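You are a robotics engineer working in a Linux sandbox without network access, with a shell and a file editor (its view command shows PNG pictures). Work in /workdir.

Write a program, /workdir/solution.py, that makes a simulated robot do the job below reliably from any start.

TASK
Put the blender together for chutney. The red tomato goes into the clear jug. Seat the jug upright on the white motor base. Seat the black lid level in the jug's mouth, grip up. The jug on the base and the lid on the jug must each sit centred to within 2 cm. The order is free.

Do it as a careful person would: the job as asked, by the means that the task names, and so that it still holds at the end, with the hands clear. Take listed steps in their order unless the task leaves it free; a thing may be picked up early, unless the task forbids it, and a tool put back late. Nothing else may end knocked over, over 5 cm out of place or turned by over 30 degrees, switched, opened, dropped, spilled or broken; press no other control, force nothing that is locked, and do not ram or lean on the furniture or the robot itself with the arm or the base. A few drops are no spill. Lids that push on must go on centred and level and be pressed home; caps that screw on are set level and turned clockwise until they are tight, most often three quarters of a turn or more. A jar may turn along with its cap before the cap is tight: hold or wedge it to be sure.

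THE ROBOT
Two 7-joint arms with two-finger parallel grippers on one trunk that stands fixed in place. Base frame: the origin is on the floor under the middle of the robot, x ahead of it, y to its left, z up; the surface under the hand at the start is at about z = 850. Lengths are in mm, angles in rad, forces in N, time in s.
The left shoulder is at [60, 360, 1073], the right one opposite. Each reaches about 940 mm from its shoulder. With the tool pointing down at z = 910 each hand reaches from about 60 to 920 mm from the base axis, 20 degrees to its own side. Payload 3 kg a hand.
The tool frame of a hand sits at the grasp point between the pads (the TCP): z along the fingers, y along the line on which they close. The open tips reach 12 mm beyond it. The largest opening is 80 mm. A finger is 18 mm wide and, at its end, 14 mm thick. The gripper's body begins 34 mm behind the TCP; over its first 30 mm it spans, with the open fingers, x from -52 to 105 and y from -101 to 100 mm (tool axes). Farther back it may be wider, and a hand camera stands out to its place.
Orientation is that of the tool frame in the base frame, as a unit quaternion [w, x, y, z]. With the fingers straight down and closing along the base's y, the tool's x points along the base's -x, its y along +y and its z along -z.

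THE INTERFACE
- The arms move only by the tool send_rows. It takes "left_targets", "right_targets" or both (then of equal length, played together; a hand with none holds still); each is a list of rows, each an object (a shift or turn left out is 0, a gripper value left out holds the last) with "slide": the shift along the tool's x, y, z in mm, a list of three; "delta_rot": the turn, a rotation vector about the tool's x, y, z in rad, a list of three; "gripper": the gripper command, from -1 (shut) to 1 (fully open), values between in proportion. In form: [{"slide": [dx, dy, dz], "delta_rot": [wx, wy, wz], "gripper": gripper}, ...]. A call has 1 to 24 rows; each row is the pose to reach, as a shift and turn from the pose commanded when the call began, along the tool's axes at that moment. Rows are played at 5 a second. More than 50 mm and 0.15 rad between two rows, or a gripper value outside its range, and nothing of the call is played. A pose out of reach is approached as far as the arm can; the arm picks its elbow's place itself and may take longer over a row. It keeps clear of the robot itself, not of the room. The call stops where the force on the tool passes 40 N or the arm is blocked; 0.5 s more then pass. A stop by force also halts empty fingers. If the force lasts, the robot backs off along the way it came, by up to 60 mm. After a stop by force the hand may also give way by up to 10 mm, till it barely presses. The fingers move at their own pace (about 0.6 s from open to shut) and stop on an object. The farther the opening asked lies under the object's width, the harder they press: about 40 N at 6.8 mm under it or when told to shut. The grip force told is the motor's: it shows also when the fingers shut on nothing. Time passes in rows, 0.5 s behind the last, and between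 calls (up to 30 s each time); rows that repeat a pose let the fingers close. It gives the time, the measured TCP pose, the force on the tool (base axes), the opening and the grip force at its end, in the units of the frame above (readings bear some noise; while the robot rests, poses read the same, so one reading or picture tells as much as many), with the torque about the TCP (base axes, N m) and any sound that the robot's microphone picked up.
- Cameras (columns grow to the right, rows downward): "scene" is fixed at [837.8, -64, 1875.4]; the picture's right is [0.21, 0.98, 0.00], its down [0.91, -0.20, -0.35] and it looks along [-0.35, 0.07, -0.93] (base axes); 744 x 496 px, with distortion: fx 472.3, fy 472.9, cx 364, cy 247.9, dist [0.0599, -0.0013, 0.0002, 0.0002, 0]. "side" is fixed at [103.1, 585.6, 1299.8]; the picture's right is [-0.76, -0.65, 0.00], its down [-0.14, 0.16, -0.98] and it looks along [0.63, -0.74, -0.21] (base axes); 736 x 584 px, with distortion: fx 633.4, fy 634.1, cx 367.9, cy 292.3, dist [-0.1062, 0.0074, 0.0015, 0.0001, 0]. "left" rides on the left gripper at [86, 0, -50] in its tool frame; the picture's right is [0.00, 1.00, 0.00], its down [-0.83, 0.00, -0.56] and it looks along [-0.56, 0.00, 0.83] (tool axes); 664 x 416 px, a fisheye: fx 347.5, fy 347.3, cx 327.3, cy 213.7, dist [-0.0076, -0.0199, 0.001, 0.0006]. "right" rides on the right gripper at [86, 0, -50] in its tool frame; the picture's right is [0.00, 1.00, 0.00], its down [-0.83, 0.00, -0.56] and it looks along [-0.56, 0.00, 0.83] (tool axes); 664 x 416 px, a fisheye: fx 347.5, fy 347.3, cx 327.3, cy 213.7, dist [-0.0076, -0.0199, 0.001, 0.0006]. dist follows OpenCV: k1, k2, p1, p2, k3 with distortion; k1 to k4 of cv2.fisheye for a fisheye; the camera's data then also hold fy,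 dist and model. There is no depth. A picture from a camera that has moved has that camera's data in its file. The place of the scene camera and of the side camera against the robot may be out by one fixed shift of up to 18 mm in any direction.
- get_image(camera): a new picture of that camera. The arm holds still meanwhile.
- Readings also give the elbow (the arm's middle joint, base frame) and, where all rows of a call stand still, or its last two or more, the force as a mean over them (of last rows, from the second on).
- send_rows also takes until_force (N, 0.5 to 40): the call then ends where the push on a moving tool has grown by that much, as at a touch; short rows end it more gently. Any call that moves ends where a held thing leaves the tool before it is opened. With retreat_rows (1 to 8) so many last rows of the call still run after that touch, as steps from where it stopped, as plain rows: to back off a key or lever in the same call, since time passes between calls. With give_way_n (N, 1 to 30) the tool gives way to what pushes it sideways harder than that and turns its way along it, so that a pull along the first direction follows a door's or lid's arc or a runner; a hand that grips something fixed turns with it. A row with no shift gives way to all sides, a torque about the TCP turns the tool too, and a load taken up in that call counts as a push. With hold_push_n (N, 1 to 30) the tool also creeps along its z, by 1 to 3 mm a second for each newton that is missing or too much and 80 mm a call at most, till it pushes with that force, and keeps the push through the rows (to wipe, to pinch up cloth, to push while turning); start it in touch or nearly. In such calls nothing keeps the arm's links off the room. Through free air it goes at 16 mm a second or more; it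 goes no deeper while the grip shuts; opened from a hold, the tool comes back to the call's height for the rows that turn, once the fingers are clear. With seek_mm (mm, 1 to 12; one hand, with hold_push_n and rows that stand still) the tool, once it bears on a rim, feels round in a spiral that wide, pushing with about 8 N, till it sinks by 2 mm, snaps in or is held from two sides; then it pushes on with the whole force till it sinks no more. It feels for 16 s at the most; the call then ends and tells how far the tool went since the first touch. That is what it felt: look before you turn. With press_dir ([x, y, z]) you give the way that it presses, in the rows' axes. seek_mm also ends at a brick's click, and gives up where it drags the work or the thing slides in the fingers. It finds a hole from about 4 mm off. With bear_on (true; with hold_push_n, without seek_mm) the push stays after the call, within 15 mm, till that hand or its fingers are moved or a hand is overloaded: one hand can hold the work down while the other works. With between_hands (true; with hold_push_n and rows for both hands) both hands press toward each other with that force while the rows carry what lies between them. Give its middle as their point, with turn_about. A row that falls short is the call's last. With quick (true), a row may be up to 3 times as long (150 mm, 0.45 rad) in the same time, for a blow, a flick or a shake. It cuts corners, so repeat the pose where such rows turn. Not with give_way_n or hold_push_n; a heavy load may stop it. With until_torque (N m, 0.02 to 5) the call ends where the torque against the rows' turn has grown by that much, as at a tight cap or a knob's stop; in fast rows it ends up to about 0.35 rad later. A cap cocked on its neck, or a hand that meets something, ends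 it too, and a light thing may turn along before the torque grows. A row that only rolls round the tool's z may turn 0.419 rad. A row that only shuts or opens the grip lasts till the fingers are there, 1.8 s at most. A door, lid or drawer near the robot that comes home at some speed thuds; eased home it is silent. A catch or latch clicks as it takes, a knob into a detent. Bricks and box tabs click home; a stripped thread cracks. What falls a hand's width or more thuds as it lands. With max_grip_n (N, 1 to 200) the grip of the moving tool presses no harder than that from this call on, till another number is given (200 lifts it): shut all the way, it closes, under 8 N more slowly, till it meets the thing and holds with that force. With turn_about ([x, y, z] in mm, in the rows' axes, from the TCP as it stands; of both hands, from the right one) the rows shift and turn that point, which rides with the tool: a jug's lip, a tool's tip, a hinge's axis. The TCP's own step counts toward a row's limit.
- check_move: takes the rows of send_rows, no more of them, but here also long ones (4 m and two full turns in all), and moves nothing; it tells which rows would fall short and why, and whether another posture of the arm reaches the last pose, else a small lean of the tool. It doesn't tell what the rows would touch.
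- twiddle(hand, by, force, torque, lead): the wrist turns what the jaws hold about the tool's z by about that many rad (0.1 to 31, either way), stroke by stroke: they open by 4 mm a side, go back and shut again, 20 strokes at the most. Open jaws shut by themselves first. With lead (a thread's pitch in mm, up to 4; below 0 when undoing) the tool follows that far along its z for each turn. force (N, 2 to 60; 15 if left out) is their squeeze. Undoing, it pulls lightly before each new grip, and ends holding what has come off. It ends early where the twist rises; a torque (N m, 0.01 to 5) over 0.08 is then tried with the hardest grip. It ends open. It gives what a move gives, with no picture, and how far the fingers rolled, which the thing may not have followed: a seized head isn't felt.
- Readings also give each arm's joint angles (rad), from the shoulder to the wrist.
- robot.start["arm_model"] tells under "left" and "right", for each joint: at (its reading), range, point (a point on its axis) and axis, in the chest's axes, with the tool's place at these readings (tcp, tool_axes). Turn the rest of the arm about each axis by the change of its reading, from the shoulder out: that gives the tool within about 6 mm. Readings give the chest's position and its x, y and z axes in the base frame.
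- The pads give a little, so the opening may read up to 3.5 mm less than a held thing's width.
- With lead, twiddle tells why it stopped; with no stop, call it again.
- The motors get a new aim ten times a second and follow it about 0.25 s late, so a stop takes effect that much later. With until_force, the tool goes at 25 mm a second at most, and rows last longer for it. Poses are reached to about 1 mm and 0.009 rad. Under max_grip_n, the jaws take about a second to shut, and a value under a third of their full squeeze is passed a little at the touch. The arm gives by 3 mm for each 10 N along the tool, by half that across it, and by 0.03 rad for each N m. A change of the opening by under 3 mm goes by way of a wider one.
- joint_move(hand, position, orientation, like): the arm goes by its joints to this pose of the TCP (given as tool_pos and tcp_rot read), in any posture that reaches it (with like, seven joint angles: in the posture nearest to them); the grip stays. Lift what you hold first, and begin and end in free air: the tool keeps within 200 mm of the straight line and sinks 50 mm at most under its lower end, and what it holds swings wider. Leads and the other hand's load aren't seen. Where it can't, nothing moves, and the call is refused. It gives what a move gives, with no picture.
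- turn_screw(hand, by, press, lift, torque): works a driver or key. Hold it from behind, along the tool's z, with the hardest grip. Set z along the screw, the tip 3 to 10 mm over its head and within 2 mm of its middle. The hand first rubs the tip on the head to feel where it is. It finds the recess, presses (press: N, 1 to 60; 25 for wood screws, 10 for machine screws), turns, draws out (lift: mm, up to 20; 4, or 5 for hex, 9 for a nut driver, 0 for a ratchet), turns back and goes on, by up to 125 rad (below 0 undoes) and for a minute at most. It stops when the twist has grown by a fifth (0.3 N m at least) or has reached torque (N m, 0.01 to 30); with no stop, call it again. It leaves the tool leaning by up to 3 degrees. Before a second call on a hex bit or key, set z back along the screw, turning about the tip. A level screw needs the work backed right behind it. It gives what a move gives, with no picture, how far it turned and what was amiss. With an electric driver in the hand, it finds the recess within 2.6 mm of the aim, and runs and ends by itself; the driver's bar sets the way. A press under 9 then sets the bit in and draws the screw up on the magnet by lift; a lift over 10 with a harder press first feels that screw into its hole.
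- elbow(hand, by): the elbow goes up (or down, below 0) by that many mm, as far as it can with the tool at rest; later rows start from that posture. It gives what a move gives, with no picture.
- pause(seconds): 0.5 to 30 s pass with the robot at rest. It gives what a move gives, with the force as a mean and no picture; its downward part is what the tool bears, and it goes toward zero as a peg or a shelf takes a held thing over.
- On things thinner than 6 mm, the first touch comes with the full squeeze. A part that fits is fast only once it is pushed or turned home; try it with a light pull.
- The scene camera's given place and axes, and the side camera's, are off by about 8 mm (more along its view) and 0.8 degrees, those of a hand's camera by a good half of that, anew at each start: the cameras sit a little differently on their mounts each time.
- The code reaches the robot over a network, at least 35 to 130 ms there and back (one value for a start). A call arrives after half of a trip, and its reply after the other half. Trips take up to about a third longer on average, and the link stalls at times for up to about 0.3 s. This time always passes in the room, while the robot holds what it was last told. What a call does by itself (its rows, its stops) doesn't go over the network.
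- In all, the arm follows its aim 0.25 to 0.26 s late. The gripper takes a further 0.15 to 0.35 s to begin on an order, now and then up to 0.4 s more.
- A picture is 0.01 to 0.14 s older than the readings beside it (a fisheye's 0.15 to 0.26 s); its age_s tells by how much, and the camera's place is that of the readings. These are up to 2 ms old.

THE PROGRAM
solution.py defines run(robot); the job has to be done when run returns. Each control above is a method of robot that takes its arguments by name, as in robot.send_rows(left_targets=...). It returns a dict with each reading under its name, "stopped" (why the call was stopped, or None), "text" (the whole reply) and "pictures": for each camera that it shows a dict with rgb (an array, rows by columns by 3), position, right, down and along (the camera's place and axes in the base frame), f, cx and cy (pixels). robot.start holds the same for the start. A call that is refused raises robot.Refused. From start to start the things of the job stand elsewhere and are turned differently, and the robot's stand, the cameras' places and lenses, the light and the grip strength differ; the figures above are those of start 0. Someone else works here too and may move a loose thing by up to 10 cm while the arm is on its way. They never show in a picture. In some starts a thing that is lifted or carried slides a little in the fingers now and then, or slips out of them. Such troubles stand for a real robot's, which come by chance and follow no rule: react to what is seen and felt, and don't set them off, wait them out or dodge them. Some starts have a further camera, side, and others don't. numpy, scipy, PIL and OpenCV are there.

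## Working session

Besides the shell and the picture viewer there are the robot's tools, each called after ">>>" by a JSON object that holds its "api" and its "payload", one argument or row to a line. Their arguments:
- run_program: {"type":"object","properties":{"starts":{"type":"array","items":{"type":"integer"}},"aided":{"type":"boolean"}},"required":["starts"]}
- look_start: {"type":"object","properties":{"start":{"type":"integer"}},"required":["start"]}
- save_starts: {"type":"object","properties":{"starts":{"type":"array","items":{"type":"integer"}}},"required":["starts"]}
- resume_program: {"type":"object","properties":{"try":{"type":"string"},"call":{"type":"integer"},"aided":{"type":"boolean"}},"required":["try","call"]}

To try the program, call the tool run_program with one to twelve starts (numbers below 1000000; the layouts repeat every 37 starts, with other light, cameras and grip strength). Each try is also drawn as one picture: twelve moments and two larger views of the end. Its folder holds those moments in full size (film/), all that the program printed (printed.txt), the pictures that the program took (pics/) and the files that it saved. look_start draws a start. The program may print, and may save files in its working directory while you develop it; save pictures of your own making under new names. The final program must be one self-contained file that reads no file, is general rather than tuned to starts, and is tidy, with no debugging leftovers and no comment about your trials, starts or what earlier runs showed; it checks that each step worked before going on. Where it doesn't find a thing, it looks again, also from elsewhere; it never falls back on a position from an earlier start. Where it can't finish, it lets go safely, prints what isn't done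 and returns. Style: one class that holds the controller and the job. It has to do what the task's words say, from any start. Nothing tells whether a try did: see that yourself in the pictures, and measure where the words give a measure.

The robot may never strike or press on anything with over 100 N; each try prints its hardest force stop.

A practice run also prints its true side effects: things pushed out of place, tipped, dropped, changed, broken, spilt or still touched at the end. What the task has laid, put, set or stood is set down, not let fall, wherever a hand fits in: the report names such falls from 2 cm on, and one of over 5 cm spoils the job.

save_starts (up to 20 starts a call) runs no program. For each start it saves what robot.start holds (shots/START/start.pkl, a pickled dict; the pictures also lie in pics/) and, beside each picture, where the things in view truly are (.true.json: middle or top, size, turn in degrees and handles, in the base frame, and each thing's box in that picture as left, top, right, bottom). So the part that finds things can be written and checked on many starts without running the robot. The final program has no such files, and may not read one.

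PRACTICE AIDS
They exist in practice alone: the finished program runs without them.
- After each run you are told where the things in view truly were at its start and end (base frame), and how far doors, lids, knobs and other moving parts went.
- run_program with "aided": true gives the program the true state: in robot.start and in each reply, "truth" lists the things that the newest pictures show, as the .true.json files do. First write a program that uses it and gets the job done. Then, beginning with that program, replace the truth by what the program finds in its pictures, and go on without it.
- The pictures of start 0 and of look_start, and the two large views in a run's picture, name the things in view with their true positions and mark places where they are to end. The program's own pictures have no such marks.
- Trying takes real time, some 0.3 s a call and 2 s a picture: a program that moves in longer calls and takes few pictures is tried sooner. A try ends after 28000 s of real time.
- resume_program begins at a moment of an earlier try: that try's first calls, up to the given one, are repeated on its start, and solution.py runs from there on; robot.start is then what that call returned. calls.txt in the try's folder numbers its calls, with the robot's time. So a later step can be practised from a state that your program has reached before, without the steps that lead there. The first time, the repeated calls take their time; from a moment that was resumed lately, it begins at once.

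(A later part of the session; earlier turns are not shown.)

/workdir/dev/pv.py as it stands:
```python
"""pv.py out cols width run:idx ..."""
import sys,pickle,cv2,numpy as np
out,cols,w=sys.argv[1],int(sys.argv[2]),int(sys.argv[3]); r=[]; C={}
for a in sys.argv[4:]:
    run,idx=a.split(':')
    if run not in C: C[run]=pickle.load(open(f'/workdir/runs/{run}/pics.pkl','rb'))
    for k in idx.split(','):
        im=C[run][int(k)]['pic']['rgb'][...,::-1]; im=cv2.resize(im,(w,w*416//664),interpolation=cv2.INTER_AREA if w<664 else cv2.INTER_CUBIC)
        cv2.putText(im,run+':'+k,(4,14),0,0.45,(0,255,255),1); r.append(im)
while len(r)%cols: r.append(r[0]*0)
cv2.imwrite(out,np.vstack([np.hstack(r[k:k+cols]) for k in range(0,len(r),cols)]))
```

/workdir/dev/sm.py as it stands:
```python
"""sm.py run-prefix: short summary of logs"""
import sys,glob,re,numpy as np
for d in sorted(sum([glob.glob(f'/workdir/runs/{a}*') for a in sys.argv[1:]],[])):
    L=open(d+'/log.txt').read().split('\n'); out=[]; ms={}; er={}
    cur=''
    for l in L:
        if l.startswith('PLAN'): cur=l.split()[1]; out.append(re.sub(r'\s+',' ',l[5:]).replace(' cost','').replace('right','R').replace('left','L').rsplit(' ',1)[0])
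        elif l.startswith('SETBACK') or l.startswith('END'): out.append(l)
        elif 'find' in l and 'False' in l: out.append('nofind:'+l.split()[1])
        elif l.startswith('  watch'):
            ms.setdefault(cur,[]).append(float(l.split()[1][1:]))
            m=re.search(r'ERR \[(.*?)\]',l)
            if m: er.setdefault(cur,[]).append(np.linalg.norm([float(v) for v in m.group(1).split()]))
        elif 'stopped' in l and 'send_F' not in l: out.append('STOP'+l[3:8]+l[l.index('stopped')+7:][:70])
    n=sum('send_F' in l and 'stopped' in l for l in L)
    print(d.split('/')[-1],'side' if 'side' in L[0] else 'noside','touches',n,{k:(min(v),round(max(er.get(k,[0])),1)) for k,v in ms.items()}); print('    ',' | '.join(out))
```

>>> {"api": "run_program", "payload": {
  "starts": [10,11,12,13,14,16,17,18,19,20,21,27],
  "aided": true
}}

```text
start 10: the program ran to its end; ended at 253 s after 139 calls; force stops 0; side effects: none; picture: runs/018_start10/film.png
truly, at the start (base frame, mm): tomato middle [700.0, 215.0, 876.0]; blender jug top [575.0, -77.0, 872.0], turned 0.0 degrees; blender jug middle [600.0, -77.0, 953.0], turned 0.0 degrees; blender's base top [853.0, -212.0, 1000.0], turned 102.0 degrees; blender lid middle [559.0, -294.0, 869.0], turned 0.0 degrees; blender jug's rim top [575.0, -77.0, 1055.0], turned 90.0 degrees
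truly, at the end (base frame, mm): tomato middle [857.0, -211.0, 1048.0]; blender jug top [853.0, -212.0, 1022.0], turned 5.0 degrees; blender jug middle [878.0, -210.0, 1103.0], turned 5.0 degrees; blender's base top [853.0, -212.0, 1000.0], turned 102.0 degrees; blender lid middle [853.0, -212.0, 1212.0], turned 51.0 degrees; blender jug's rim top [853.0, -212.0, 1205.0], turned 95.0 degrees
truly, parts that move: kettle lid turns from 0 (shut) to 82 (open) degrees: -0 at the start, -0 to -0 on the way, -0 at the end; kettle switch turns from 0 (shut) to 14 (open) degrees: 0 at the start, 0 to 0 on the way, 0 at the end; kitchen scale tare button slides from 0 (shut) to 2 (open) mm: -0 at the start, -0 to -0 on the way, -0 at the end; timer dial turns from 0 (shut) to 355 (open) degrees: 0 at the start, 0 to 0 on the way, 0 at the end; blender drive turns from 0 (shut) to 180 (open) degrees: 0 at the start, 0 to 0 on the way, 0 at the end; blender speed dial turns from 0 (shut) to 120 (open) degrees: 0 at the start, 0 to 0 on the way, 0 at the end
Setback: the lid is no longer where it was.
Setback: the lid slipped out of the fingers.
The blender is put together.

start 11: the program ran to its end; ended at 217 s after 119 calls; force stops 0; side effects: none; picture: runs/018_start11/film.png
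truly, at the start (base frame, mm): tomato middle [740.0, 210.0, 876.0]; blender jug top [675.0, 2.0, 872.0], turned 0.0 degrees; blender jug middle [700.0, 2.0, 953.0], turned 0.0 degrees; blender's base top [895.0, -257.0, 1000.0], turned -1.0 degrees; blender lid middle [566.0, -295.0, 869.0], turned -105.0 degrees; blender jug's rim top [675.0, 2.0, 1055.0], turned 90.0 degrees; kettle lid middle [901.0, 85.0, 1065.0], turned to -0.0 degrees (shut 0.0, open 82.0); kitchen scale tare button middle [594.0, 295.0, 869.0], slid to -0.0 (shut 0.0, open 2.0)
truly, at the end (base frame, mm): tomato middle [896.0, -255.0, 1048.0]; blender jug top [895.0, -257.0, 1022.0], turned -20.0 degrees; blender jug middle [918.0, -265.0, 1103.0], turned -20.0 degrees; blender's base top [895.0, -257.0, 1000.0], turned -1.0 degrees; blender lid middle [895.0, -259.0, 1212.0], turned -106.0 degrees; blender jug's rim top [895.0, -257.0, 1205.0], turned 70.0 degrees
truly, parts that move: kettle lid turns from 0 (shut) to 82 (open) degrees: -0 at the start, -0 to -0 on the way, -0 at the end; kitchen scale tare button slides from 0 (shut) to 2 (open) mm: -0 at the start, -0 to -0 on the way, -0 at the end; timer dial turns from 0 (shut) to 355 (open) degrees: 0 at the start, 0 to 0 on the way, 0 at the end; kettle switch turns from 0 (shut) to 14 (open) degrees: 0 at the start, 0 to 0 on the way, 0 at the end; blender speed dial turns from 0 (shut) to 120 (open) degrees: 0 at the start, 0 to 0 on the way, 0 at the end; blender drive turns from 0 (shut) to 180 (open) degrees: -0 at the start, -0 to -0 on the way, -0 at the end
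Setback: the lid is no longer where it was.
The blender is put together.

start 12: the program ran to its end; ended at 102 s after 28 calls; force stops 0; side effects: none; picture: runs/018_start12/film.png
truly, at the start (base frame, mm): tomato middle [592.0, 143.0, 876.0]; blender jug top [559.0, 18.0, 872.0], turned 0.0 degrees; blender jug middle [584.0, 18.0, 953.0], turned 0.0 degrees; blender's base top [840.0, -137.0, 1000.0], turned -59.0 degrees; blender lid middle [595.0, -191.0, 869.0], turned -66.0 degrees; blender jug's rim top [559.0, 18.0, 1055.0], turned 90.0 degrees; blender drive middle [840.0, -137.0, 996.0], turned to -0.0 degrees (shut 0.0, open 180.0); kettle lid middle [901.0, 135.0, 1065.0], turned to -0.0 degrees (shut 0.0, open 82.0); kitchen scale tare button middle [594.0, 345.0, 869.0], slid to -0.0 (shut 0.0, open 2.0); blender plug middle [1038.0, -320.0, 1160.0], turned -90.0 degrees; blender speed dial middle [792.0, -58.0, 935.0], turned to 0.0 degrees (shut 0.0, open 120.0); blender cord middle [928.0, -298.0, 973.0]; blender middle [840.0, -137.0, 925.0], turned -149.0 degrees
truly, at the end (base frame, mm): tomato middle [574.0, 30.0, 902.0]; blender jug top [559.0, 18.0, 872.0], turned 0.0 degrees; blender jug middle [584.0, 18.0, 953.0], turned 0.0 degrees; blender's base top [840.0, -137.0, 1000.0], turned -59.0 degrees; blender lid middle [595.0, -191.0, 869.0], turned -66.0 degrees; blender jug's rim top [559.0, 18.0, 1055.0], turned 90.0 degrees
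truly, parts that move: blender drive turns from 0 (shut) to 180 (open) degrees: -0 at the start, -0 to -0 on the way, -0 at the end; kettle lid turns from 0 (shut) to 82 (open) degrees: -0 at the start, -0 to -0 on the way, -0 at the end; kitchen scale tare button slides from 0 (shut) to 2 (open) mm: -0 at the start, -0 to -0 on the way, -0 at the end; blender speed dial turns from 0 (shut) to 120 (open) degrees: 0 at the start, 0 to 0 on the way, 0 at the end; kettle switch turns from 0 (shut) to 14 (open) degrees: 0 at the start, 0 to 0 on the way, 0 at the end; timer dial turns from 0 (shut) to 355 (open) degrees: 0 at the start, 0 to 0 on the way, 0 at the end
Setback: no hand can bring the tomato to its place.
Setback: no hand can bring the tomato to its place.
Setback: no hand can bring the tomato to its place.
Setback: no hand can bring the tomato to its place.
Setback: no hand can bring the tomato to its place.
Setback: no hand can bring the tomato to its place.
Setback: no hand can bring the tomato to its place.
Setback: no hand can bring the tomato to its place.
Setback: no hand can bring the tomato to its place.
Setback: no hand can bring the tomato to its place.
Setback: no hand can bring the tomato to its place.
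Not done: the tomato is not seen in its place with the jug.
Not done: the jug is not seen in its place with the base.
Not done: the lid is not seen in its place with the jug.

start 13: the program ran to its end; ended at 203 s after 103 calls; force stops 0; side effects: none; picture: runs/018_start13/film.png
truly, at the start (base frame, mm): tomato middle [715.0, 200.0, 876.0]; blender jug top [578.0, -81.0, 872.0], turned 0.0 degrees; blender jug middle [603.0, -81.0, 953.0], turned 0.0 degrees; blender's base top [875.0, -165.0, 1000.0], turned 13.0 degrees; blender lid middle [588.0, -273.0, 869.0], turned -66.0 degrees; blender jug's rim top [578.0, -81.0, 1055.0], turned 90.0 degrees
truly, at the end (base frame, mm): tomato middle [880.0, -169.0, 1048.0]; blender jug top [875.0, -165.0, 1022.0], turned -42.0 degrees; blender jug middle [894.0, -181.0, 1103.0], turned -42.0 degrees; blender's base top [875.0, -165.0, 1000.0], turned 13.0 degrees; blender lid middle [877.0, -163.0, 1212.0], turned 14.0 degrees; blender jug's rim top [875.0, -165.0, 1205.0], turned 48.0 degrees
truly, parts that move: kettle lid turns from 0 (shut) to 82 (open) degrees: -0 at the start, -0 to -0 on the way, -0 at the end; kettle switch turns from 0 (shut) to 14 (open) degrees: 0 at the start, 0 to 0 on the way, 0 at the end; kitchen scale tare button slides from 0 (shut) to 2 (open) mm: -0 at the start, -0 to -0 on the way, -0 at the end; timer dial turns from 0 (shut) to 355 (open) degrees: 0 at the start, 0 to 0 on the way, 0 at the end; blender drive turns from 0 (shut) to 180 (open) degrees: -0 at the start, -0 to -0 on the way, -0 at the end; blender speed dial turns from 0 (shut) to 120 (open) degrees: 0 at the start, 0 to 0 on the way, 0 at the end
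The blender is put together.

start 14: the program ran to its end; ended at 203 s after 117 calls; force stops 0; side effects: none; picture: runs/018_start14/film.png
truly, at the start (base frame, mm): tomato middle [531.0, 214.0, 876.0]; blender jug top [609.0, 39.0, 872.0], turned 0.0 degrees; blender jug middle [634.0, 39.0, 953.0], turned 0.0 degrees; blender's base top [819.0, -249.0, 1000.0], turned -32.0 degrees; blender lid middle [611.0, -221.0, 869.0], turned -86.0 degrees; blender jug's rim top [609.0, 39.0, 1055.0], turned 90.0 degrees
truly, at the end (base frame, mm): tomato middle [820.0, -254.0, 1048.0]; blender jug top [819.0, -249.0, 1022.0], turned -57.0 degrees; blender jug middle [832.0, -270.0, 1103.0], turned -57.0 degrees; blender's base top [819.0, -249.0, 1000.0], turned -32.0 degrees; blender lid middle [819.0, -246.0, 1212.0], turned -65.0 degrees; blender jug's rim top [819.0, -249.0, 1205.0], turned 33.0 degrees
truly, parts that move: kitchen scale tare button slides from 0 (shut) to 2 (open) mm: -0 at the start, -0 to -0 on the way, -0 at the end; kettle lid turns from 0 (shut) to 82 (open) degrees: -0 at the start, -0 to -0 on the way, -0 at the end; kettle switch turns from 0 (shut) to 14 (open) degrees: 0 at the start, 0 to 0 on the way, 0 at the end; timer dial turns from 0 (shut) to 355 (open) degrees: 0 at the start, 0 to 0 on the way, 0 at the end; blender speed dial turns from 0 (shut) to 120 (open) degrees: 0 at the start, 0 to 0 on the way, 0 at the end; blender drive turns from 0 (shut) to 180 (open) degrees: -0 at the start, -0 to -0 on the way, 0 at the end
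The blender is put together.

start 16: the program ran to its end; ended at 217 s after 113 calls; force stops 0; side effects: none; picture: runs/018_start16/film.png
truly, at the start (base frame, mm): tomato middle [522.0, 178.0, 876.0]; blender jug top [600.0, 61.0, 872.0], turned 0.0 degrees; blender jug middle [625.0, 61.0, 953.0], turned 0.0 degrees; blender's base top [853.0, -240.0, 1000.0], turned -117.0 degrees; blender lid middle [584.0, -182.0, 869.0], turned 119.0 degrees; blender jug's rim top [600.0, 61.0, 1055.0], turned 90.0 degrees; kettle lid middle [901.0, 135.0, 1065.0], turned to -0.0 degrees (shut 0.0, open 82.0)
truly, at the end (base frame, mm): tomato middle [842.0, -234.0, 1048.0]; blender jug top [853.0, -240.0, 1022.0], turned -41.0 degrees; blender jug middle [872.0, -256.0, 1103.0], turned -41.0 degrees; blender's base top [853.0, -240.0, 1000.0], turned -117.0 degrees; blender lid middle [853.0, -241.0, 1212.0], turned 119.0 degrees; blender jug's rim top [853.0, -240.0, 1205.0], turned 49.0 degrees
truly, parts that move: kettle lid turns from 0 (shut) to 82 (open) degrees: -0 at the start, -0 to -0 on the way, -0 at the end; kitchen scale tare button slides from 0 (shut) to 2 (open) mm: -0 at the start, -0 to -0 on the way, -0 at the end; kettle switch turns from 0 (shut) to 14 (open) degrees: 0 at the start, 0 to 0 on the way, 0 at the end; timer dial turns from 0 (shut) to 355 (open) degrees: 0 at the start, 0 to 0 on the way, 0 at the end; blender speed dial turns from 0 (shut) to 120 (open) degrees: 0 at the start, 0 to 0 on the way, 0 at the end; blender drive turns from 0 (shut) to 180 (open) degrees: 0.5 at the start, 0.5 to 0.5 on the way, 0.5 at the end
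Setback: the lid is no longer where it was.
The blender is put together.

start 17: the program ran to its end; ended at 212 s after 114 calls; force stops 0; side effects: none; picture: runs/018_start17/film.png
truly, at the start (base frame, mm): tomato middle [618.0, 96.0, 876.0]; blender jug top [551.0, -92.0, 872.0], turned 0.0 degrees; blender jug middle [576.0, -92.0, 953.0], turned 0.0 degrees; blender's base top [854.0, -252.0, 1000.0], turned -100.0 degrees; blender lid middle [566.0, -270.0, 869.0], turned -70.0 degrees; blender jug's rim top [551.0, -92.0, 1055.0], turned 90.0 degrees
truly, at the end (base frame, mm): tomato middle [854.0, -254.0, 1048.0]; blender jug top [855.0, -253.0, 1022.0], turned -24.0 degrees; blender jug middle [877.0, -263.0, 1103.0], turned -24.0 degrees; blender's base top [854.0, -252.0, 1000.0], turned -100.0 degrees; blender lid middle [855.0, -255.0, 1212.0], turned -71.0 degrees; blender jug's rim top [855.0, -253.0, 1205.0], turned 66.0 degrees
truly, parts that move: kettle lid turns from 0 (shut) to 82 (open) degrees: -0 at the start, -0 to -0 on the way, -0 at the end; kettle switch turns from 0 (shut) to 14 (open) degrees: 0 at the start, 0 to 0 on the way, 0 at the end; kitchen scale tare button slides from 0 (shut) to 2 (open) mm: -0 at the start, -0 to -0 on the way, -0 at the end; blender speed dial turns from 0 (shut) to 120 (open) degrees: 0 at the start, 0 to 0 on the way, 0 at the end; timer dial turns from 0 (shut) to 355 (open) degrees: 0 at the start, 0 to 0 on the way, 0 at the end; blender drive turns from 0 (shut) to 180 (open) degrees: -0 at the start, -0 to -0 on the way, -0 at the end
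Setback: the lid is no longer where it was.
The blender is put together.

start 18: the program ran to its end; ended at 362 s after 214 calls; force stops 0; side effects: none; picture: runs/018_start18/film.png
truly, at the start (base frame, mm): tomato middle [697.0, -339.0, 876.0]; blender jug top [422.0, -387.0, 872.0], turned -45.0 degrees; blender jug middle [439.0, -405.0, 953.0], turned -45.0 degrees; blender's base top [393.0, -697.0, 1000.0], turned -28.0 degrees; blender lid middle [287.0, -525.0, 869.0], turned 137.0 degrees; blender jug's rim top [422.0, -387.0, 1055.0], turned 45.0 degrees; blender drive middle [393.0, -697.0, 996.0], turned to -0.0 degrees (shut 0.0, open 180.0); blender plug middle [543.0, -925.0, 1160.0], turned -135.0 degrees
truly, at the end (base frame, mm): tomato middle [397.0, -706.0, 1048.0]; blender jug top [393.0, -697.0, 1022.0], turned -42.0 degrees; blender jug middle [412.0, -713.0, 1103.0], turned -42.0 degrees; blender lid middle [395.0, -699.0, 1212.0], turned 140.0 degrees; blender jug's rim top [393.0, -697.0, 1205.0], turned 48.0 degrees
truly, parts that move: blender drive turns from 0 (shut) to 180 (open) degrees: -0 at the start, -0 to -0 on the way, -0 at the end; kettle lid turns from 0 (shut) to 82 (open) degrees: -0 at the start, -0 to -0 on the way, -0 at the end; kettle switch turns from 0 (shut) to 14 (open) degrees: 0 at the start, 0 to 0 on the way, 0 at the end; kitchen scale tare button slides from 0 (shut) to 2 (open) mm: -0 at the start, -0 to -0 on the way, -0 at the end; timer dial turns from 0 (shut) to 355 (open) degrees: 0 at the start, 0 to 0 on the way, 0 at the end; blender speed dial turns from 0 (shut) to 120 (open) degrees: 0 at the start, 0 to 0 on the way, 0 at the end
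The blender is put together.

start 19: the program ran to its end; ended at 198 s after 102 calls; force stops 0; side effects: none; picture: runs/018_start19/film.png
truly, at the start (base frame, mm): tomato middle [698.0, 184.0, 876.0]; blender jug top [674.0, -15.0, 872.0], turned 0.0 degrees; blender jug middle [699.0, -15.0, 953.0], turned 0.0 degrees; blender's base top [930.0, -216.0, 1000.0], turned 6.0 degrees; blender lid middle [569.0, -270.0, 869.0], turned -180.0 degrees; blender jug's rim top [674.0, -15.0, 1055.0], turned 90.0 degrees
truly, at the end (base frame, mm): tomato middle [933.0, -215.0, 1048.0]; blender jug top [930.0, -216.0, 1022.0], turned -45.0 degrees; blender jug middle [947.0, -234.0, 1103.0], turned -45.0 degrees; blender's base top [930.0, -216.0, 1000.0], turned 6.0 degrees; blender lid middle [930.0, -218.0, 1212.0], turned -120.0 degrees; blender jug's rim top [930.0, -216.0, 1205.0], turned 45.0 degrees
truly, parts that move: kettle lid turns from 0 (shut) to 82 (open) degrees: -0 at the start, -0 to -0 on the way, -0 at the end; kettle switch turns from 0 (shut) to 14 (open) degrees: 0 at the start, 0 to 0 on the way, 0 at the end; kitchen scale tare button slides from 0 (shut) to 2 (open) mm: -0 at the start, -0 to -0 on the way, -0 at the end; timer dial turns from 0 (shut) to 355 (open) degrees: 0 at the start, 0 to 0 on the way, 0 at the end; blender speed dial turns from 0 (shut) to 120 (open) degrees: 0 at the start, 0 to 0 on the way, 0 at the end; blender drive turns from 0 (shut) to 180 (open) degrees: -4.9 at the start, -4.9 to -4.9 on the way, -4.9 at the end
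The blender is put together.

start 20: the program ran to its end; ended at 101 s after 28 calls; force stops 0; side effects: none; picture: runs/018_start20/film.png
truly, at the start (base frame, mm): tomato middle [644.0, 187.0, 876.0]; blender jug top [614.0, 61.0, 872.0], turned 0.0 degrees; blender jug middle [639.0, 61.0, 953.0], turned 0.0 degrees; blender's base top [883.0, -131.0, 1000.0], turned 7.0 degrees; blender lid middle [605.0, -224.0, 869.0], turned -85.0 degrees; blender jug's rim top [614.0, 61.0, 1055.0], turned 90.0 degrees
truly, at the end (base frame, mm): tomato middle [631.0, 75.0, 903.0]; blender jug top [615.0, 60.0, 872.0], turned 0.0 degrees; blender jug middle [640.0, 60.0, 953.0], turned 0.0 degrees; blender's base top [883.0, -131.0, 1000.0], turned 7.0 degrees; blender lid middle [605.0, -224.0, 869.0], turned -85.0 degrees; blender jug's rim top [615.0, 60.0, 1055.0], turned 90.0 degrees
truly, parts that move: kettle lid turns from 0 (shut) to 82 (open) degrees: -0 at the start, -0 to -0 on the way, -0 at the end; kitchen scale tare button slides from 0 (shut) to 2 (open) mm: -0 at the start, -0 to -0 on the way, -0 at the end; kettle switch turns from 0 (shut) to 14 (open) degrees: 0 at the start, 0 to 0 on the way, 0 at the end; timer dial turns from 0 (shut) to 355 (open) degrees: 0 at the start, 0 to 0 on the way, 0 at the end; blender speed dial turns from 0 (shut) to 120 (open) degrees: 0 at the start, 0 to 0 on the way, 0 at the end; blender drive turns from 0 (shut) to 180 (open) degrees: -0 at the start, -0 to -0 on the way, -0 at the end
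Setback: no hand can bring the tomato to its place.
Setback: no hand can bring the tomato to its place.
Setback: no hand can bring the tomato to its place.
Setback: no hand can bring the tomato to its place.
Setback: no hand can bring the tomato to its place.
Setback: no hand can bring the tomato to its place.
Setback: no hand can bring the tomato to its place.
Setback: no hand can bring the tomato to its place.
Setback: no hand can bring the tomato to its place.
Setback: no hand can bring the tomato to its place.
Setback: no hand can bring the tomato to its place.
Not done: the tomato is not seen in its place with the jug.
Not done: the jug is not seen in its place with the base.
Not done: the lid is not seen in its place with the jug.

start 21: the program ran to its end; ended at 182 s after 100 calls; force stops 0; side effects: none; picture: runs/018_start21/film.png
truly, at the start (base frame, mm): tomato middle [691.0, 199.0, 876.0]; blender jug top [575.0, 57.0, 872.0], turned 0.0 degrees; blender jug middle [600.0, 57.0, 953.0], turned 0.0 degrees; blender's base top [775.0, -273.0, 1000.0], turned 97.0 degrees; blender lid middle [564.0, -142.0, 869.0], turned -111.0 degrees; blender jug's rim top [575.0, 57.0, 1055.0], turned 90.0 degrees; blender drive middle [775.0, -273.0, 996.0], turned to -0.1 degrees (shut 0.0, open 180.0)
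truly, at the end (base frame, mm): tomato middle [774.0, -272.0, 1048.0]; blender jug top [774.0, -273.0, 1022.0], turned -80.0 degrees; blender jug middle [779.0, -298.0, 1103.0], turned -80.0 degrees; blender's base top [775.0, -273.0, 1000.0], turned 97.0 degrees; blender lid middle [776.0, -274.0, 1212.0], turned -105.0 degrees; blender jug's rim top [774.0, -273.0, 1205.0], turned 10.0 degrees
truly, parts that move: blender drive turns from 0 (shut) to 180 (open) degrees: -0.1 at the start, -0.1 to -0.1 on the way, -0.1 at the end; kettle lid turns from 0 (shut) to 82 (open) degrees: -0 at the start, -0 to -0 on the way, -0 at the end; kettle switch turns from 0 (shut) to 14 (open) degrees: 0 at the start, 0 to 0 on the way, 0 at the end; kitchen scale tare button slides from 0 (shut) to 2 (open) mm: -0 at the start, -0 to -0 on the way, -0 at the end; timer dial turns from 0 (shut) to 355 (open) degrees: 0 at the start, 0 to 0 on the way, 0 at the end; blender speed dial turns from 0 (shut) to 120 (open) degrees: 0 at the start, 0 to 0 on the way, 0 at the end
The blender is put together.

start 27: the program ran to its end; ended at 195 s after 100 calls; force stops 0; side effects: none; picture: runs/018_start27/film.png
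truly, at the start (base frame, mm): tomato middle [640.0, -359.0, 876.0]; blender jug top [454.0, -431.0, 872.0], turned -45.0 degrees; blender jug middle [472.0, -449.0, 953.0], turned -45.0 degrees; blender's base top [417.0, -677.0, 1000.0], turned -51.0 degrees; blender lid middle [283.0, -551.0, 869.0], turned -45.0 degrees; blender jug's rim top [454.0, -431.0, 1055.0], turned 45.0 degrees; blender drive middle [417.0, -677.0, 996.0], turned to -0.0 degrees (shut 0.0, open 180.0); blender speed dial middle [358.0, -605.0, 935.0], turned to 0.0 degrees (shut 0.0, open 120.0)
truly, at the end (base frame, mm): tomato middle [416.0, -677.0, 1048.0]; blender jug top [416.0, -676.0, 1022.0], turned -44.0 degrees; blender jug middle [434.0, -694.0, 1103.0], turned -44.0 degrees; blender's base top [417.0, -677.0, 1000.0], turned -51.0 degrees; blender lid middle [414.0, -678.0, 1212.0], turned -45.0 degrees; blender jug's rim top [416.0, -676.0, 1205.0], turned 46.0 degrees
truly, parts that move: blender drive turns from 0 (shut) to 180 (open) degrees: -0 at the start, -0 to -0 on the way, 0 at the end; blender speed dial turns from 0 (shut) to 120 (open) degrees: 0 at the start, 0 to 0 on the way, 0 at the end; kettle lid turns from 0 (shut) to 82 (open) degrees: -0 at the start, -0 to -0 on the way, -0 at the end; kettle switch turns from 0 (shut) to 14 (open) degrees: 0 at the start, 0 to 0 on the way, 0 at the end; kitchen scale tare button slides from 0 (shut) to 2 (open) mm: -0 at the start, -0 to -0 on the way, -0 at the end; timer dial turns from 0 (shut) to 355 (open) degrees: 0 at the start, 0 to 0 on the way, 0 at the end
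The blender is put together.
```

```bash
cd /workdir/dev; python sm.py 018 | sed 's/np.float64//g'
```

```text
018_start10 side touches 5 {'jug': (0.65, (1.3)), 'lid': (0.91, (0.9))}
     tomato L 0.2 [195. 0. -0.] -> [195. 0. -0.] | jug R 1.3 [315. 15. 2.5] -> [315. 15. 2.5] | lid R 1.9 [300. 35. -0.] -> [360. 35. -0.] | SETBACK the lid is no longer where it was | lid R 1.7 [ 0. 35. -0.] -> [ 0. 35. -0.] | STOP #91  in row 10 (right hand): the held thing left the tool; the commanded p | SETBACK the lid slipped out of the fingers | lid R 1.9 [300. 35. -0.] -> [360. 35. -0.] | END t 253.3 []
018_start11 side touches 4 {'jug': (0.75, (1.6)), 'lid': (0.92, (1.9))}
     tomato L 0.2 [195. 0. -0.] -> [195. 0. -0.] | jug R 1.8 [345. 25. 2.5] -> [325. 25. 2.5] | lid R 2.6 [300. 42. -0.] -> [360. 42. -0.] | SETBACK the lid is no longer where it was | lid R 2.4 [ 0. 42. -0.] -> [ 0. 42. -0.] | END t 217.3 []
018_start12 side touches 1 {}
     tomato L 3.6 [225. 49. -0.] -> [225. 0. -0.] | SETBACK no hand can bring the tomato to its place | SETBACK no hand can bring the tomato to its place | SETBACK no hand can bring the tomato to its place | SETBACK no hand can bring the tomato to its place | SETBACK no hand can bring the tomato to its place | SETBACK no hand can bring the tomato to its place | SETBACK no hand can bring the tomato to its place | SETBACK no hand can bring the tomato to its place | SETBACK no hand can bring the tomato to its place | SETBACK no hand can bring the tomato to its place | SETBACK no hand can bring the tomato to its place | END t 101.5 ['tomato', 'jug', 'lid']
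018_start13 side touches 4 {'jug': (0.75, (2.0)), 'lid': (0.96, (1.4))}
     tomato L 0.2 [195. 0. -0.] -> [195. 0. -0.] | jug R 2.4 [15. 25. 2.5] -> [-25. 25. 2.5] | lid R 2.7 [285. 42. -0.] -> [365. 42. -0.] | END t 202.7 []
018_start14 side touches 4 {'jug': (0.68, (3.8)), 'lid': (0.96, (5.3))}
     tomato L 0.2 [180. 0. -0.] -> [180. 0. -0.] | jug R 1.6 [345. 0. 2.5] -> [305. 0. 2.5] | lid R 1.0 [330. 25. -0.] -> [350. 25. -0.] | END t 203.2 []
018_start16 side touches 4 {'jug': (0.65, (1.1)), 'lid': (0.92, (0.6))}
     tomato R 1.8 [ 0. 35. -0.] -> [ 0. 0. -0.] | jug R 0.7 [ 0. 15. 2.5] -> [-40. 15. 2.5] | lid R 1.7 [345. 35. -0.] -> [345. 35. -0.] | SETBACK the lid is no longer where it was | lid R 1.8 [345. 35. -0.] -> [345. 35. -0.] | END t 217.0 []
018_start17 side touches 4 {'jug': (0.76, (1.3)), 'lid': (0.9, (0.8))}
     tomato L 0.2 [180. 0. -0.] -> [180. 0. -0.] | jug R 0.9 [330. 15. 2.5] -> [310. 15. 2.5] | lid R 1.7 [345. 35. -0.] -> [345. 35. -0.] | SETBACK the lid is no longer where it was | lid R 1.7 [345. 35. -0.] -> [345. 35. -0.] | END t 212.0 []
018_start18 side touches 10 {'jug': (0.48, (155.9)), 'lid': (0.88, (1.5))}
     tomato R 0.9 [165. 0. -0.] -> [145. 0. -0.] | jug R 0.2 [300. 0. -2.5] -> [300. 0. -2.5] | nofind:base | lid R 3.8 [150. 15. -0.] -> [150. 15. -0.] | lid R 3.9 [225. 15. -0.] -> [225. 15. -0.] | lid R 3.8 [285. 15. -0.] -> [285. 15. -0.] | lid R 4.5 [75. 15. -0.] -> [75. 15. -0.] | END t 361.7 []
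018_start19 side touches 4 {'jug': (0.81, (1.1)), 'lid': (0.88, (0.8))}
     tomato L 0.2 [195. 0. -0.] -> [195. 0. -0.] | jug R 2.8 [15. 42. 2.5] -> [-25. 42. 2.5] | lid R 4.6 [315. 55. -0.] -> [355. 55. -0.] | END t 197.8 []
018_start20 side touches 1 {}
     tomato L 3.5 [225. 49. -0.] -> [225. 0. -0.] | SETBACK no hand can bring the tomato to its place | SETBACK no hand can bring the tomato to its place | SETBACK no hand can bring the tomato to its place | SETBACK no hand can bring the tomato to its place | SETBACK no hand can bring the tomato to its place | SETBACK no hand can bring the tomato to its place | SETBACK no hand can bring the tomato to its place | SETBACK no hand can bring the tomato to its place | SETBACK no hand can bring the tomato to its place | SETBACK no hand can bring the tomato to its place | SETBACK no hand can bring the tomato to its place | END t 101.1 ['tomato', 'jug', 'lid']
018_start21 side touches 4 {'jug': (0.63, (1.8)), 'lid': (0.94, (1.5))}
     tomato L 0.3 [105. 0. -0.] -> [105. 0. -0.] | jug R 1.1 [0. 0. 2.5] -> [-40. 0. 2.5] | lid R 0.4 [ 0. 15. -0.] -> [ 0. 15. -0.] | END t 182.1 []
018_start27 side touches 4 {'jug': (0.43, (5.0)), 'lid': (0.93, (0.9))}
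     tomato R 0.5 [165. 15. -0.] -> [165. 0. -0.] | jug R 0.2 [300. 0. -2.5] -> [300. 0. -2.5] | lid R 8.4 [105. 0. -0.] -> [105. 0. -0.] | END t 194.5 []
```

```bash
cd /workdir; for s in 12 20; do grep -v "SETBACK\| pic " runs/018_start$s/log.txt | tail -9 | cut -c1-150; done; echo; awk '/PLAN jug/,0' runs/018_start18/log.txt | grep "watch\|PLAN\|find\|track jug\|track base\|send_F\|joint" | cut -c1-140 | head -60; grep -A22 "#8[78] " runs/018_start10/log.txt | cut -c1-150 | head -34
```

```text
  track jug left True m0.85 [558.9  17.  850.4] tilt[-0.  0.] ERR [-0.1 -1.   0.4] [-0.  0.]
    #22 send_ l t60 [ 558.8   16.8 1022.8] [-135.3    0.1    0.1] F[0.1, 0.9, 0.2] op73.1  thud
    #23 send_ l t63 [ 559.1   16.6 1132. ] [-135.3    0.1    0.1] F[0.6, 0.6, 0.6] op73.1  
    #24 send_ l t65 [ 484.7   67.3 1179.4] [-135.3    0.1    0.1] F[-0.3, 0.6, 0.6] op73.1  
    #25 send_ l t67 [ 484.7   67.3 1179.4] [-135.3    0.1    0.1] F[0.6, -0.2, 0.5] op80.0  
    #26 joint l t68 [ 582.7   58.9 1215.1] [-120.    34.9   -0.1] F[0.3, 0.4, 0.4] op80.0  
  track tomato left True m1.00 [576.   31.6 877.6] tilt[-4.1 -4. ] ERR [2.  1.6 1.6] [-4.1 -4. ]
    #28 joint l t102 [ 399.9  324.4 1320.1] [179.9  -0.2   0.1] F[-0.2, 1.0, 0.1] op80.0  
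END t 101.5 ['tomato', 'jug', 'lid']
  track jug left True m0.66 [615.9  58.8 850.2] tilt[-0.  0.] ERR [ 1.9 -2.2  0.2] [-0.  0.]
    #22 send_ l t60 [ 616.2   59.3 1023.3] [-134.8   -0.    -0.6] F[-0.1, -0.8, -0.7] op72.6  thud
    #23 send_ l t63 [ 617.9   58.4 1132.4] [-134.8   -0.    -0.6] F[-0.1, 0.0, 0.2] op72.6  
    #24 send_ l t65 [ 531.  105. 1180.] [-134.8   -0.    -0.6] F[0.4, 0.0, 0.1] op72.6  
    #25 send_ l t66 [ 531.  105. 1180.] [-134.8   -0.    -0.6] F[-0.5, 0.6, -0.9] op80.0  
    #26 joint l t68 [ 640.4  100.4 1214.6] [-119.8   34.9   -0.1] F[0.6, 0.9, 0.3] op80.0  
  track tomato left True m1.00 [633.9  74.2 876.9] tilt[-4.1 -4.1] ERR [ 2.9 -0.8 -0.1] [-4.1 -4.1]
    #28 joint l t101 [ 399.6  324.6 1319.6] [180.   -0.1   0.3] F[-0.2, 0.2, -0.5] op80.0  
END t 101.1 ['tomato', 'jug', 'lid']

PLAN jug right cost 0.2 [300.    0.   -2.5] -> [300.    0.   -2.5] 1.9s
    #28 joint r t73 [ 481.5 -354.9 1257.4] [-59.9   0.2  -2.4] F[0.3, 0.5, 0.7] op79.8  
  track base right False m0.00 
  track jug right True m0.71 [ 422.3 -388.8  850. ] tilt[-0.  0.] ERR [ 0.3 -1.8  0. ] [-0.  0.]
  track base right False m0.00 
  track jug right True m0.83 [ 422.1 -388.7  850. ] tilt[-0. -0.] ERR [ 0.1 -1.7  0. ] [-0. -0.]
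    #35 send_F r t85 [ 480.3 -354.6 1037.9] [-60.    0.1  -2.6] F[-0.2, -0.6, -0.5] op43.5  
  track base right False m0.00 
  track jug right True m0.73 [ 422.  -388.6  850.1] tilt[-0. -0.] ERR [ 0.  -1.6  0.1] [-0. -0.]
  watch m0.71 (stay 0.60) [ 427.6 -388.1  879.3] tilt[-2.   0.8] ERR [ 0.2 -1.6  1.3] [-1.  2.]
  watch m0.72 (stay 0.72) [ 423.1 -389.8  879.4] tilt[-0.1  0.3] ERR [ 0.5 -1.4  1.4] [-1.   1.8]
  watch m0.71 (stay 0.71) [ 421.3 -388.5  880.3] tilt[ 1.1 -0.9] ERR [ 0.8 -1.2  1.3] [-0.2  0.9]
  watch m0.71 (stay 0.71) [ 422.3 -388.8  879.6] tilt[ 0.3 -0.5] ERR [ 0.3 -1.1  0.6] [0.3 0.4]
  track base right False m0.26 
  track base scene False m0.00 
  track base left False m0.00 
  track base side False m0.00 
  find base 4 views (array([ 262., -172.,  850.]), False) 1.9s 
  watch m0.49 (stay 0.42) [ 402.4 -702.4 1022.2] tilt[-3.8  2. ] ERR [  -7.8 -154.8  -11.4] [-0.5 37. ]
  watch m0.54 (stay 0.31) [ 390.9 -693.3 1029. ] tilt[ 3.  -2.5] ERR [ -18.7 -145.8   -4.6] [ 4.7 32.7]
  watch m0.50 (stay 0.46) [ 394.1 -697.3 1022.1] tilt[ 0.4 -0.2] ERR [ -16.2 -149.8  -11.6] [ 3.8 35. ]
    #58 send_F r t115 [ 452.9 -663.5 1188.4] [-59.8  -0.9  -4.5] F[0.2, -0.3, -7.7] op4.8 stopped in row 13 (right hand): the force on the t
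  watch m0.48 (stay 0.48) [ 397.3 -698.3 1001.4] tilt[ 1.3 -0. ] ERR [ -13.1 -151.8  -33.1] [ 4.9 37.9]
    #68 joint r t131 [ 396.8 -651.1 1376. ] [-90.2  34.6  -0. ] F[1.0, 0.1, -0.1] op79.8  
  track jug right True m0.90 [ 392.9 -701.1 1000.7] tilt[-0.   0.5] ERR [ -17.8 -154.6  -33.9] [ 4.4 38.3]
    #70 joint r t133 [ 397.2 -651.4 1294.8] [-90.1  35.1   0.2] F[-0.8, -1.0, 0.3] op79.8  
PLAN lid right cost 3.8 [150.  15.  -0.] -> [150.  15.  -0.] 2.4s
    #72 joint r t139 [ 296.9 -531.4 1304.7] [150.1  14.7   0. ] F[-0.4, -0.4, 0.3] op79.8  
    #78 send_F r t150 [ 287.  -526.5  889.2] [150.   14.6  -0. ] F[-0.5, 0.0, 0.6] op79.8 stopped in row 15 (right hand): the force on the t
  watch m1.00 (stay 1.00) [ 287.3 -526.5  879.8] tilt[-0.9  0.3] ERR [ 0.3 -0.5 -0.2] truetilt 0
  watch m0.96 (stay 0.95) [ 393.4 -699.5 1226.9] tilt[-0.8  0.5] ERR [ 0.4 -0.5 -0.1] truetilt 0
  watch m0.94 (stay 0.94) [ 392.8 -699.3 1216. ] tilt[0.3 0.1] ERR [-0.2 -0.3  0. ] truetilt 1
    #90 send_F r t172 [ 394.3 -699.7 1237.5] [150.1  15.3   0.1] F[-0.4, -0.4, -0.2] op49.5 stopped in row 14 (right hand): the force on the
  watch m0.94 (stay 0.94) [ 393.8 -700.1 1192.7] tilt[-0.2  0.4] ERR [-0.2 -1.1 -0.3] truetilt 0
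    #105 joint r t194 [ 417.3 -659.3 1441.2] [-120.2   35.1   -0.2] F[-0.3, -0.4, 0.3] op79.5  
PLAN lid right cost 3.9 [225.  15.  -0.] -> [225.  15.  -0.] 2.6s
    #107 joint r t198 [ 402.1 -691.2 1315.8] [-135.   15.   -0.] F[-0.1, 0.5, -0.3] op79.5  
    #113 send_F r t208 [ 394.5 -696.4 1232. ] [-135.   15.   -0.] F[-0.3, -0.5, 1.1] op79.5 stopped in row 15 (right hand): the force on the
  watch m0.96 (stay 0.96) [ 393.4 -699.4 1222.5] tilt[-0.2 -0.5] ERR [ 0.4 -0.4 -0.5] truetilt 0
  watch m0.96 (stay 0.96) [ 393.6 -699.7 1230.4] tilt[-0.3 -0.6] ERR [ 0.6 -0.7 -0.6] truetilt 0
  watch m0.97 (stay 0.97) [ 393.3 -700.1 1215.3] tilt[-0.2  0.2] ERR [ 0.3 -1.1  0.3] truetilt 1
    #125 send_F r t225 [ 394.4 -697.1 1233.3] [-135.    15.5    0.3] F[-0.7, -0.1, -0.9] op51.0 stopped in row 13 (right hand): the force on
  watch m0.96 (stay 0.96) [ 392.9 -699.4 1193. ] tilt[-0.2 -0.4] ERR [-0.1 -0.4 -0. ] truetilt 0
    #140 joint r t246 [ 393.1 -652.1 1441.1] [-90.   35.2  -0.1] F[-0.2, -0.4, 0.4] op80.2  
PLAN lid right cost 3.8 [285.  15.  -0.] -> [285.  15.  -0.] 2.5s
    #142 joint r t250 [ 391.1 -689.7 1315.9] [-74.9  14.9  -0. ] F[-0.2, -0.5, 0.2] op80.2  
    #148 send_F r t260 [ 393.7 -698.7 1231.9] [-75.   15.    0.1] F[0.8, 0.0, -0.1] op80.2 stopped in row 16 (right hand): the force on the 
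  watch m0.95 (stay 0.94) [ 393.8 -698.5 1222.2] tilt[ 0.2 -0.5] ERR [-0.2 -0.5 -0.8] truetilt 0
  watch m0.93 (stay 0.93) [ 393.4 -699.2 1230.9] tilt[ 0.3 -0.6] ERR [-0.6 -0.2 -0.1] truetilt 0
  watch m0.93 (stay 0.93) [ 394.  -699.8 1216.1] tilt[ 0.1 -0.2] ERR [-0.  -0.8  0.1] truetilt 0
    #160 send_F r t277 [ 393.8 -699.8 1234.6] [-75.1  15.6   0.1] F[0.3, -0.7, -0.5] op50.6 stopped in row 13 (right hand): the force on the
  watch m0.88 (stay 0.88) [ 393.6 -700.  1192.4] tilt[-0.2 -0. ] ERR [-0.4 -1.  -0.6] truetilt 0
    #175 joint r t298 [ 393.4 -653.7 1440.4] [-90.   35.1  -0. ] F[-0.6, -0.3, -0.8] op79.7  
PLAN lid right cost 4.5 [75. 15. -0.] -> [75. 15. -0.] 2.6s
    #177 joint r t306 [ 392.1 -710.4 1315.4] [75.3 15.2  0.1] F[-1.1, 0.4, 0.2] op79.7  
    #183 send_F r t316 [ 394.9 -698.2 1231.7] [75.2 14.7  0. ] F[-0.2, 0.3, 1.4] op79.7 stopped in row 14 (right hand): the force on the too
  watch m0.98 (stay 0.98) [ 394.4 -699.9 1223.4] tilt[0.1 1.1] ERR [ 0.4 -0.9 -0.6] truetilt 0
  watch m0.99 (stay 0.99) [ 394.3 -699.4 1223.3] tilt[0.1 0.4] ERR [ 0.3 -1.4  0.3] truetilt 1
  watch m0.98 (stay 0.98) [ 394.5 -699.9 1231.1] tilt[0.  0.5] ERR [ 0.5 -0.9  0.1] truetilt 1
  watch m0.99 (stay 0.98) [ 393.1 -699.7 1215.6] tilt[0.1 0.5] ERR [ 0.1 -0.7 -0.4] truetilt 1
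    #87 pic 24 right
  track lid right True m1.00 [ 629.1 -234.6  850.1] tilt[-0.  0.] ERR [ 0.1 -0.6  0.1] truetilt 0
    #88 send_ r t168 [ 629.4 -233.8  891.4] [ 0.1 35.3 -0.1] F[0.2, -0.1, 0.2] op51.3  
    #89 send_ r t170 [ 629.2 -233.5  921.3] [ 0.1 35.3 -0.1] F[-0.2, -0.2, -1.2] op51.3  
    #90 pic 25 right
  watch m1.00 (stay 1.00) [ 629.  -233.5  880.8] tilt[0.3 0.2] ERR [-0.   0.5 -0.2] truetilt 0
    #91 send_ r t173 [ 628.  -234.8 1089.1] [ 0.1 35.3 -0. ] F[-0.3, -0.3, 0.6] op0.0 stopped in row 10 (right hand): the held thing left the tool; th
SETBACK the lid slipped out of the fingers
    #92 send_ r t174 [ 628.3 -234.4 1087.5] [ 0.2 35.2 -0.1] F[-0.3, -1.5, 0.3] op36.0  
    #93 send_ r t178 [ 628.  -234.9 1237.7] [ 0.2 35.2 -0.1] F[0.4, -0.6, 0.3] op36.0  
    #94 send_ r t180 [ 543.5 -253.5 1286.6] [ 0.2 35.2 -0.1] F[0.1, -0.7, 0.3] op36.0  
    #95 send_ r t182 [ 543.4 -253.4 1286.6] [ 0.2 35.2 -0.1] F[1.0, 0.2, -0.7] op80.0  
    #96 joint r t185 [ 629.  -183.9 1309.1] [-90.2  34.9   0.1] F[-0.1, 0.4, 0.3] op80.0  
    #97 pic 26 right
  track lid right True m1.00 [ 628.6 -240.4  850. ] tilt[-0.  0.] ERR [ 0.6 -0.4  0. ] truetilt 0
PLAN lid right cost 1.9 [300.  35.  -0.] -> [360.  35.  -0.] 0.2s
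    #98 joint r t187 [ 617.2 -221.  1299.2] [-60.   35.1   0.2] F[-0.5, -0.7, -0.1] op80.0  
    #99 pic 27 right
  track lid right True m1.00 [ 628.2 -240.7  850. ] tilt[ 0. -0.] ERR [ 0.2 -0.7  0. ] truetilt 0
    #100 send_ r t189 [ 627.2 -241.3 1267.2] [-60.   34.8  -0. ] F[-0.1, 0.8, -0.3] op80.0  
    #101 send_ r t193 [ 628.2 -240.4  929.3] [-60.   34.8  -0. ] F[0.1, 0.4, -0.4] op80.0  
    #102 pic 28 right
  track lid right True m1.00 [ 627.6 -240.6  850.1] tilt[-0. -0.] ERR [-0.4 -0.6  0.1] truetilt 0
    #103 send_ r t195 [ 628.4 -239.9  928.1] [-60.2  35.2  -0.1] F[0.5, 0.3, 0.0] op80.0  
    #104 send_F r t198 [ 626.9 -241.   890. ] [-60.1  35.3  -0. ] F[-0.5, 0.0, -0.2] op80.0 stopped in row 16 (right hand): the force on the tool chan
```

```bash
cd /workdir; grep -A2 "#105 joint\|#140 joint\|#175 joint\|#68 joint\|#70 joint" runs/018_start18/log.txt | cut -c1-150; tail -5 runs/018_start18/log.txt | cut -c1-150; grep -B3 "track base right False m0.26" runs/018_start18/log.txt | cut -c1-120; grep "find base" runs/018_start18/log.txt; cd dev; python pv.py ../viz/m2.png 3 600 018_start18:14,15,18,20,22,23
```

```text
    #68 joint r t131 [ 396.8 -651.1 1376. ] [-90.2  34.6  -0. ] F[1.0, 0.1, -0.1] op79.8  
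    #69 pic 22 right
  track jug right True m0.90 [ 392.9 -701.1 1000.7] tilt[-0.   0.5] ERR [ -17.8 -154.6  -33.9] [ 4.4 38.3]
    #70 joint r t133 [ 397.2 -651.4 1294.8] [-90.1  35.1   0.2] F[-0.8, -1.0, 0.3] op79.8  
    #71 pic 23 right
  track tomato right True m1.00 [ 396.5 -708.  1026.7] tilt[ 0. -0.] ERR [-0.5 -2.   4.7] [ 0. -0.]
--
    #105 joint r t194 [ 417.3 -659.3 1441.2] [-120.2   35.1   -0.2] F[-0.3, -0.4, 0.3] op79.5  
    #106 pic 31 right
  track lid right True m0.98 [ 392.8 -700.2 1192.5] tilt[2.4 3.3] ERR [-0.2 -1.2 -0.5] truetilt 0
--
    #140 joint r t246 [ 393.1 -652.1 1441.1] [-90.   35.2  -0.1] F[-0.2, -0.4, 0.4] op80.2  
    #141 pic 39 right
  track lid right True m0.98 [ 392.5 -701.3 1192.7] tilt[2.2 3. ] ERR [-0.5 -2.3 -0.3] truetilt 0
--
    #175 joint r t298 [ 393.4 -653.7 1440.4] [-90.   35.1  -0. ] F[-0.6, -0.3, -0.8] op79.7  
    #176 pic 47 right
  track lid right True m0.98 [ 393.6 -702.7 1191.9] tilt[1.6 3.8] ERR [-0.4 -3.7 -1.1] truetilt 0
    #212 joint r t359 [ 416.9 -658.9 1440.9] [-120.1   34.8   -0.2] F[0.9, -0.1, 0.0] op79.7  
    #213 pic 56 right
  track lid right True m0.98 [ 395.7 -700.8 1192.2] tilt[1.1 1.4] ERR [ 0.7 -1.8 -0.8] truetilt 0
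    #214 joint r t362 [ 400.2 -324.  1319.8] [179.8   0.1  -0.1] F[-0.9, 0.5, -0.2] op79.7  
END t 361.7 []
    #46 send_ r t99 [ 477.7 -355.8 1218.2] [-60.   -0.8  -3.5] F[-0.1, -0.5, -9.0] op4.8  
    #47 send_ r t102 [ 464.5 -529.3 1217.4] [-60.   -0.8  -3.5] F[-0.3, -0.4, -7.7] op4.8  
    #48 pic 14 right
  track base right False m0.26 
  find base 4 views (array([ 388., -706.,  850.]), True) 4.0s [ 389.3 -695.5  850. ] tilt[-0. -0.] ERR [-3.7  1.5  0. ] [-0. -0.]
  find base 4 views (array([ 262., -172.,  850.]), False) 1.9s 
```

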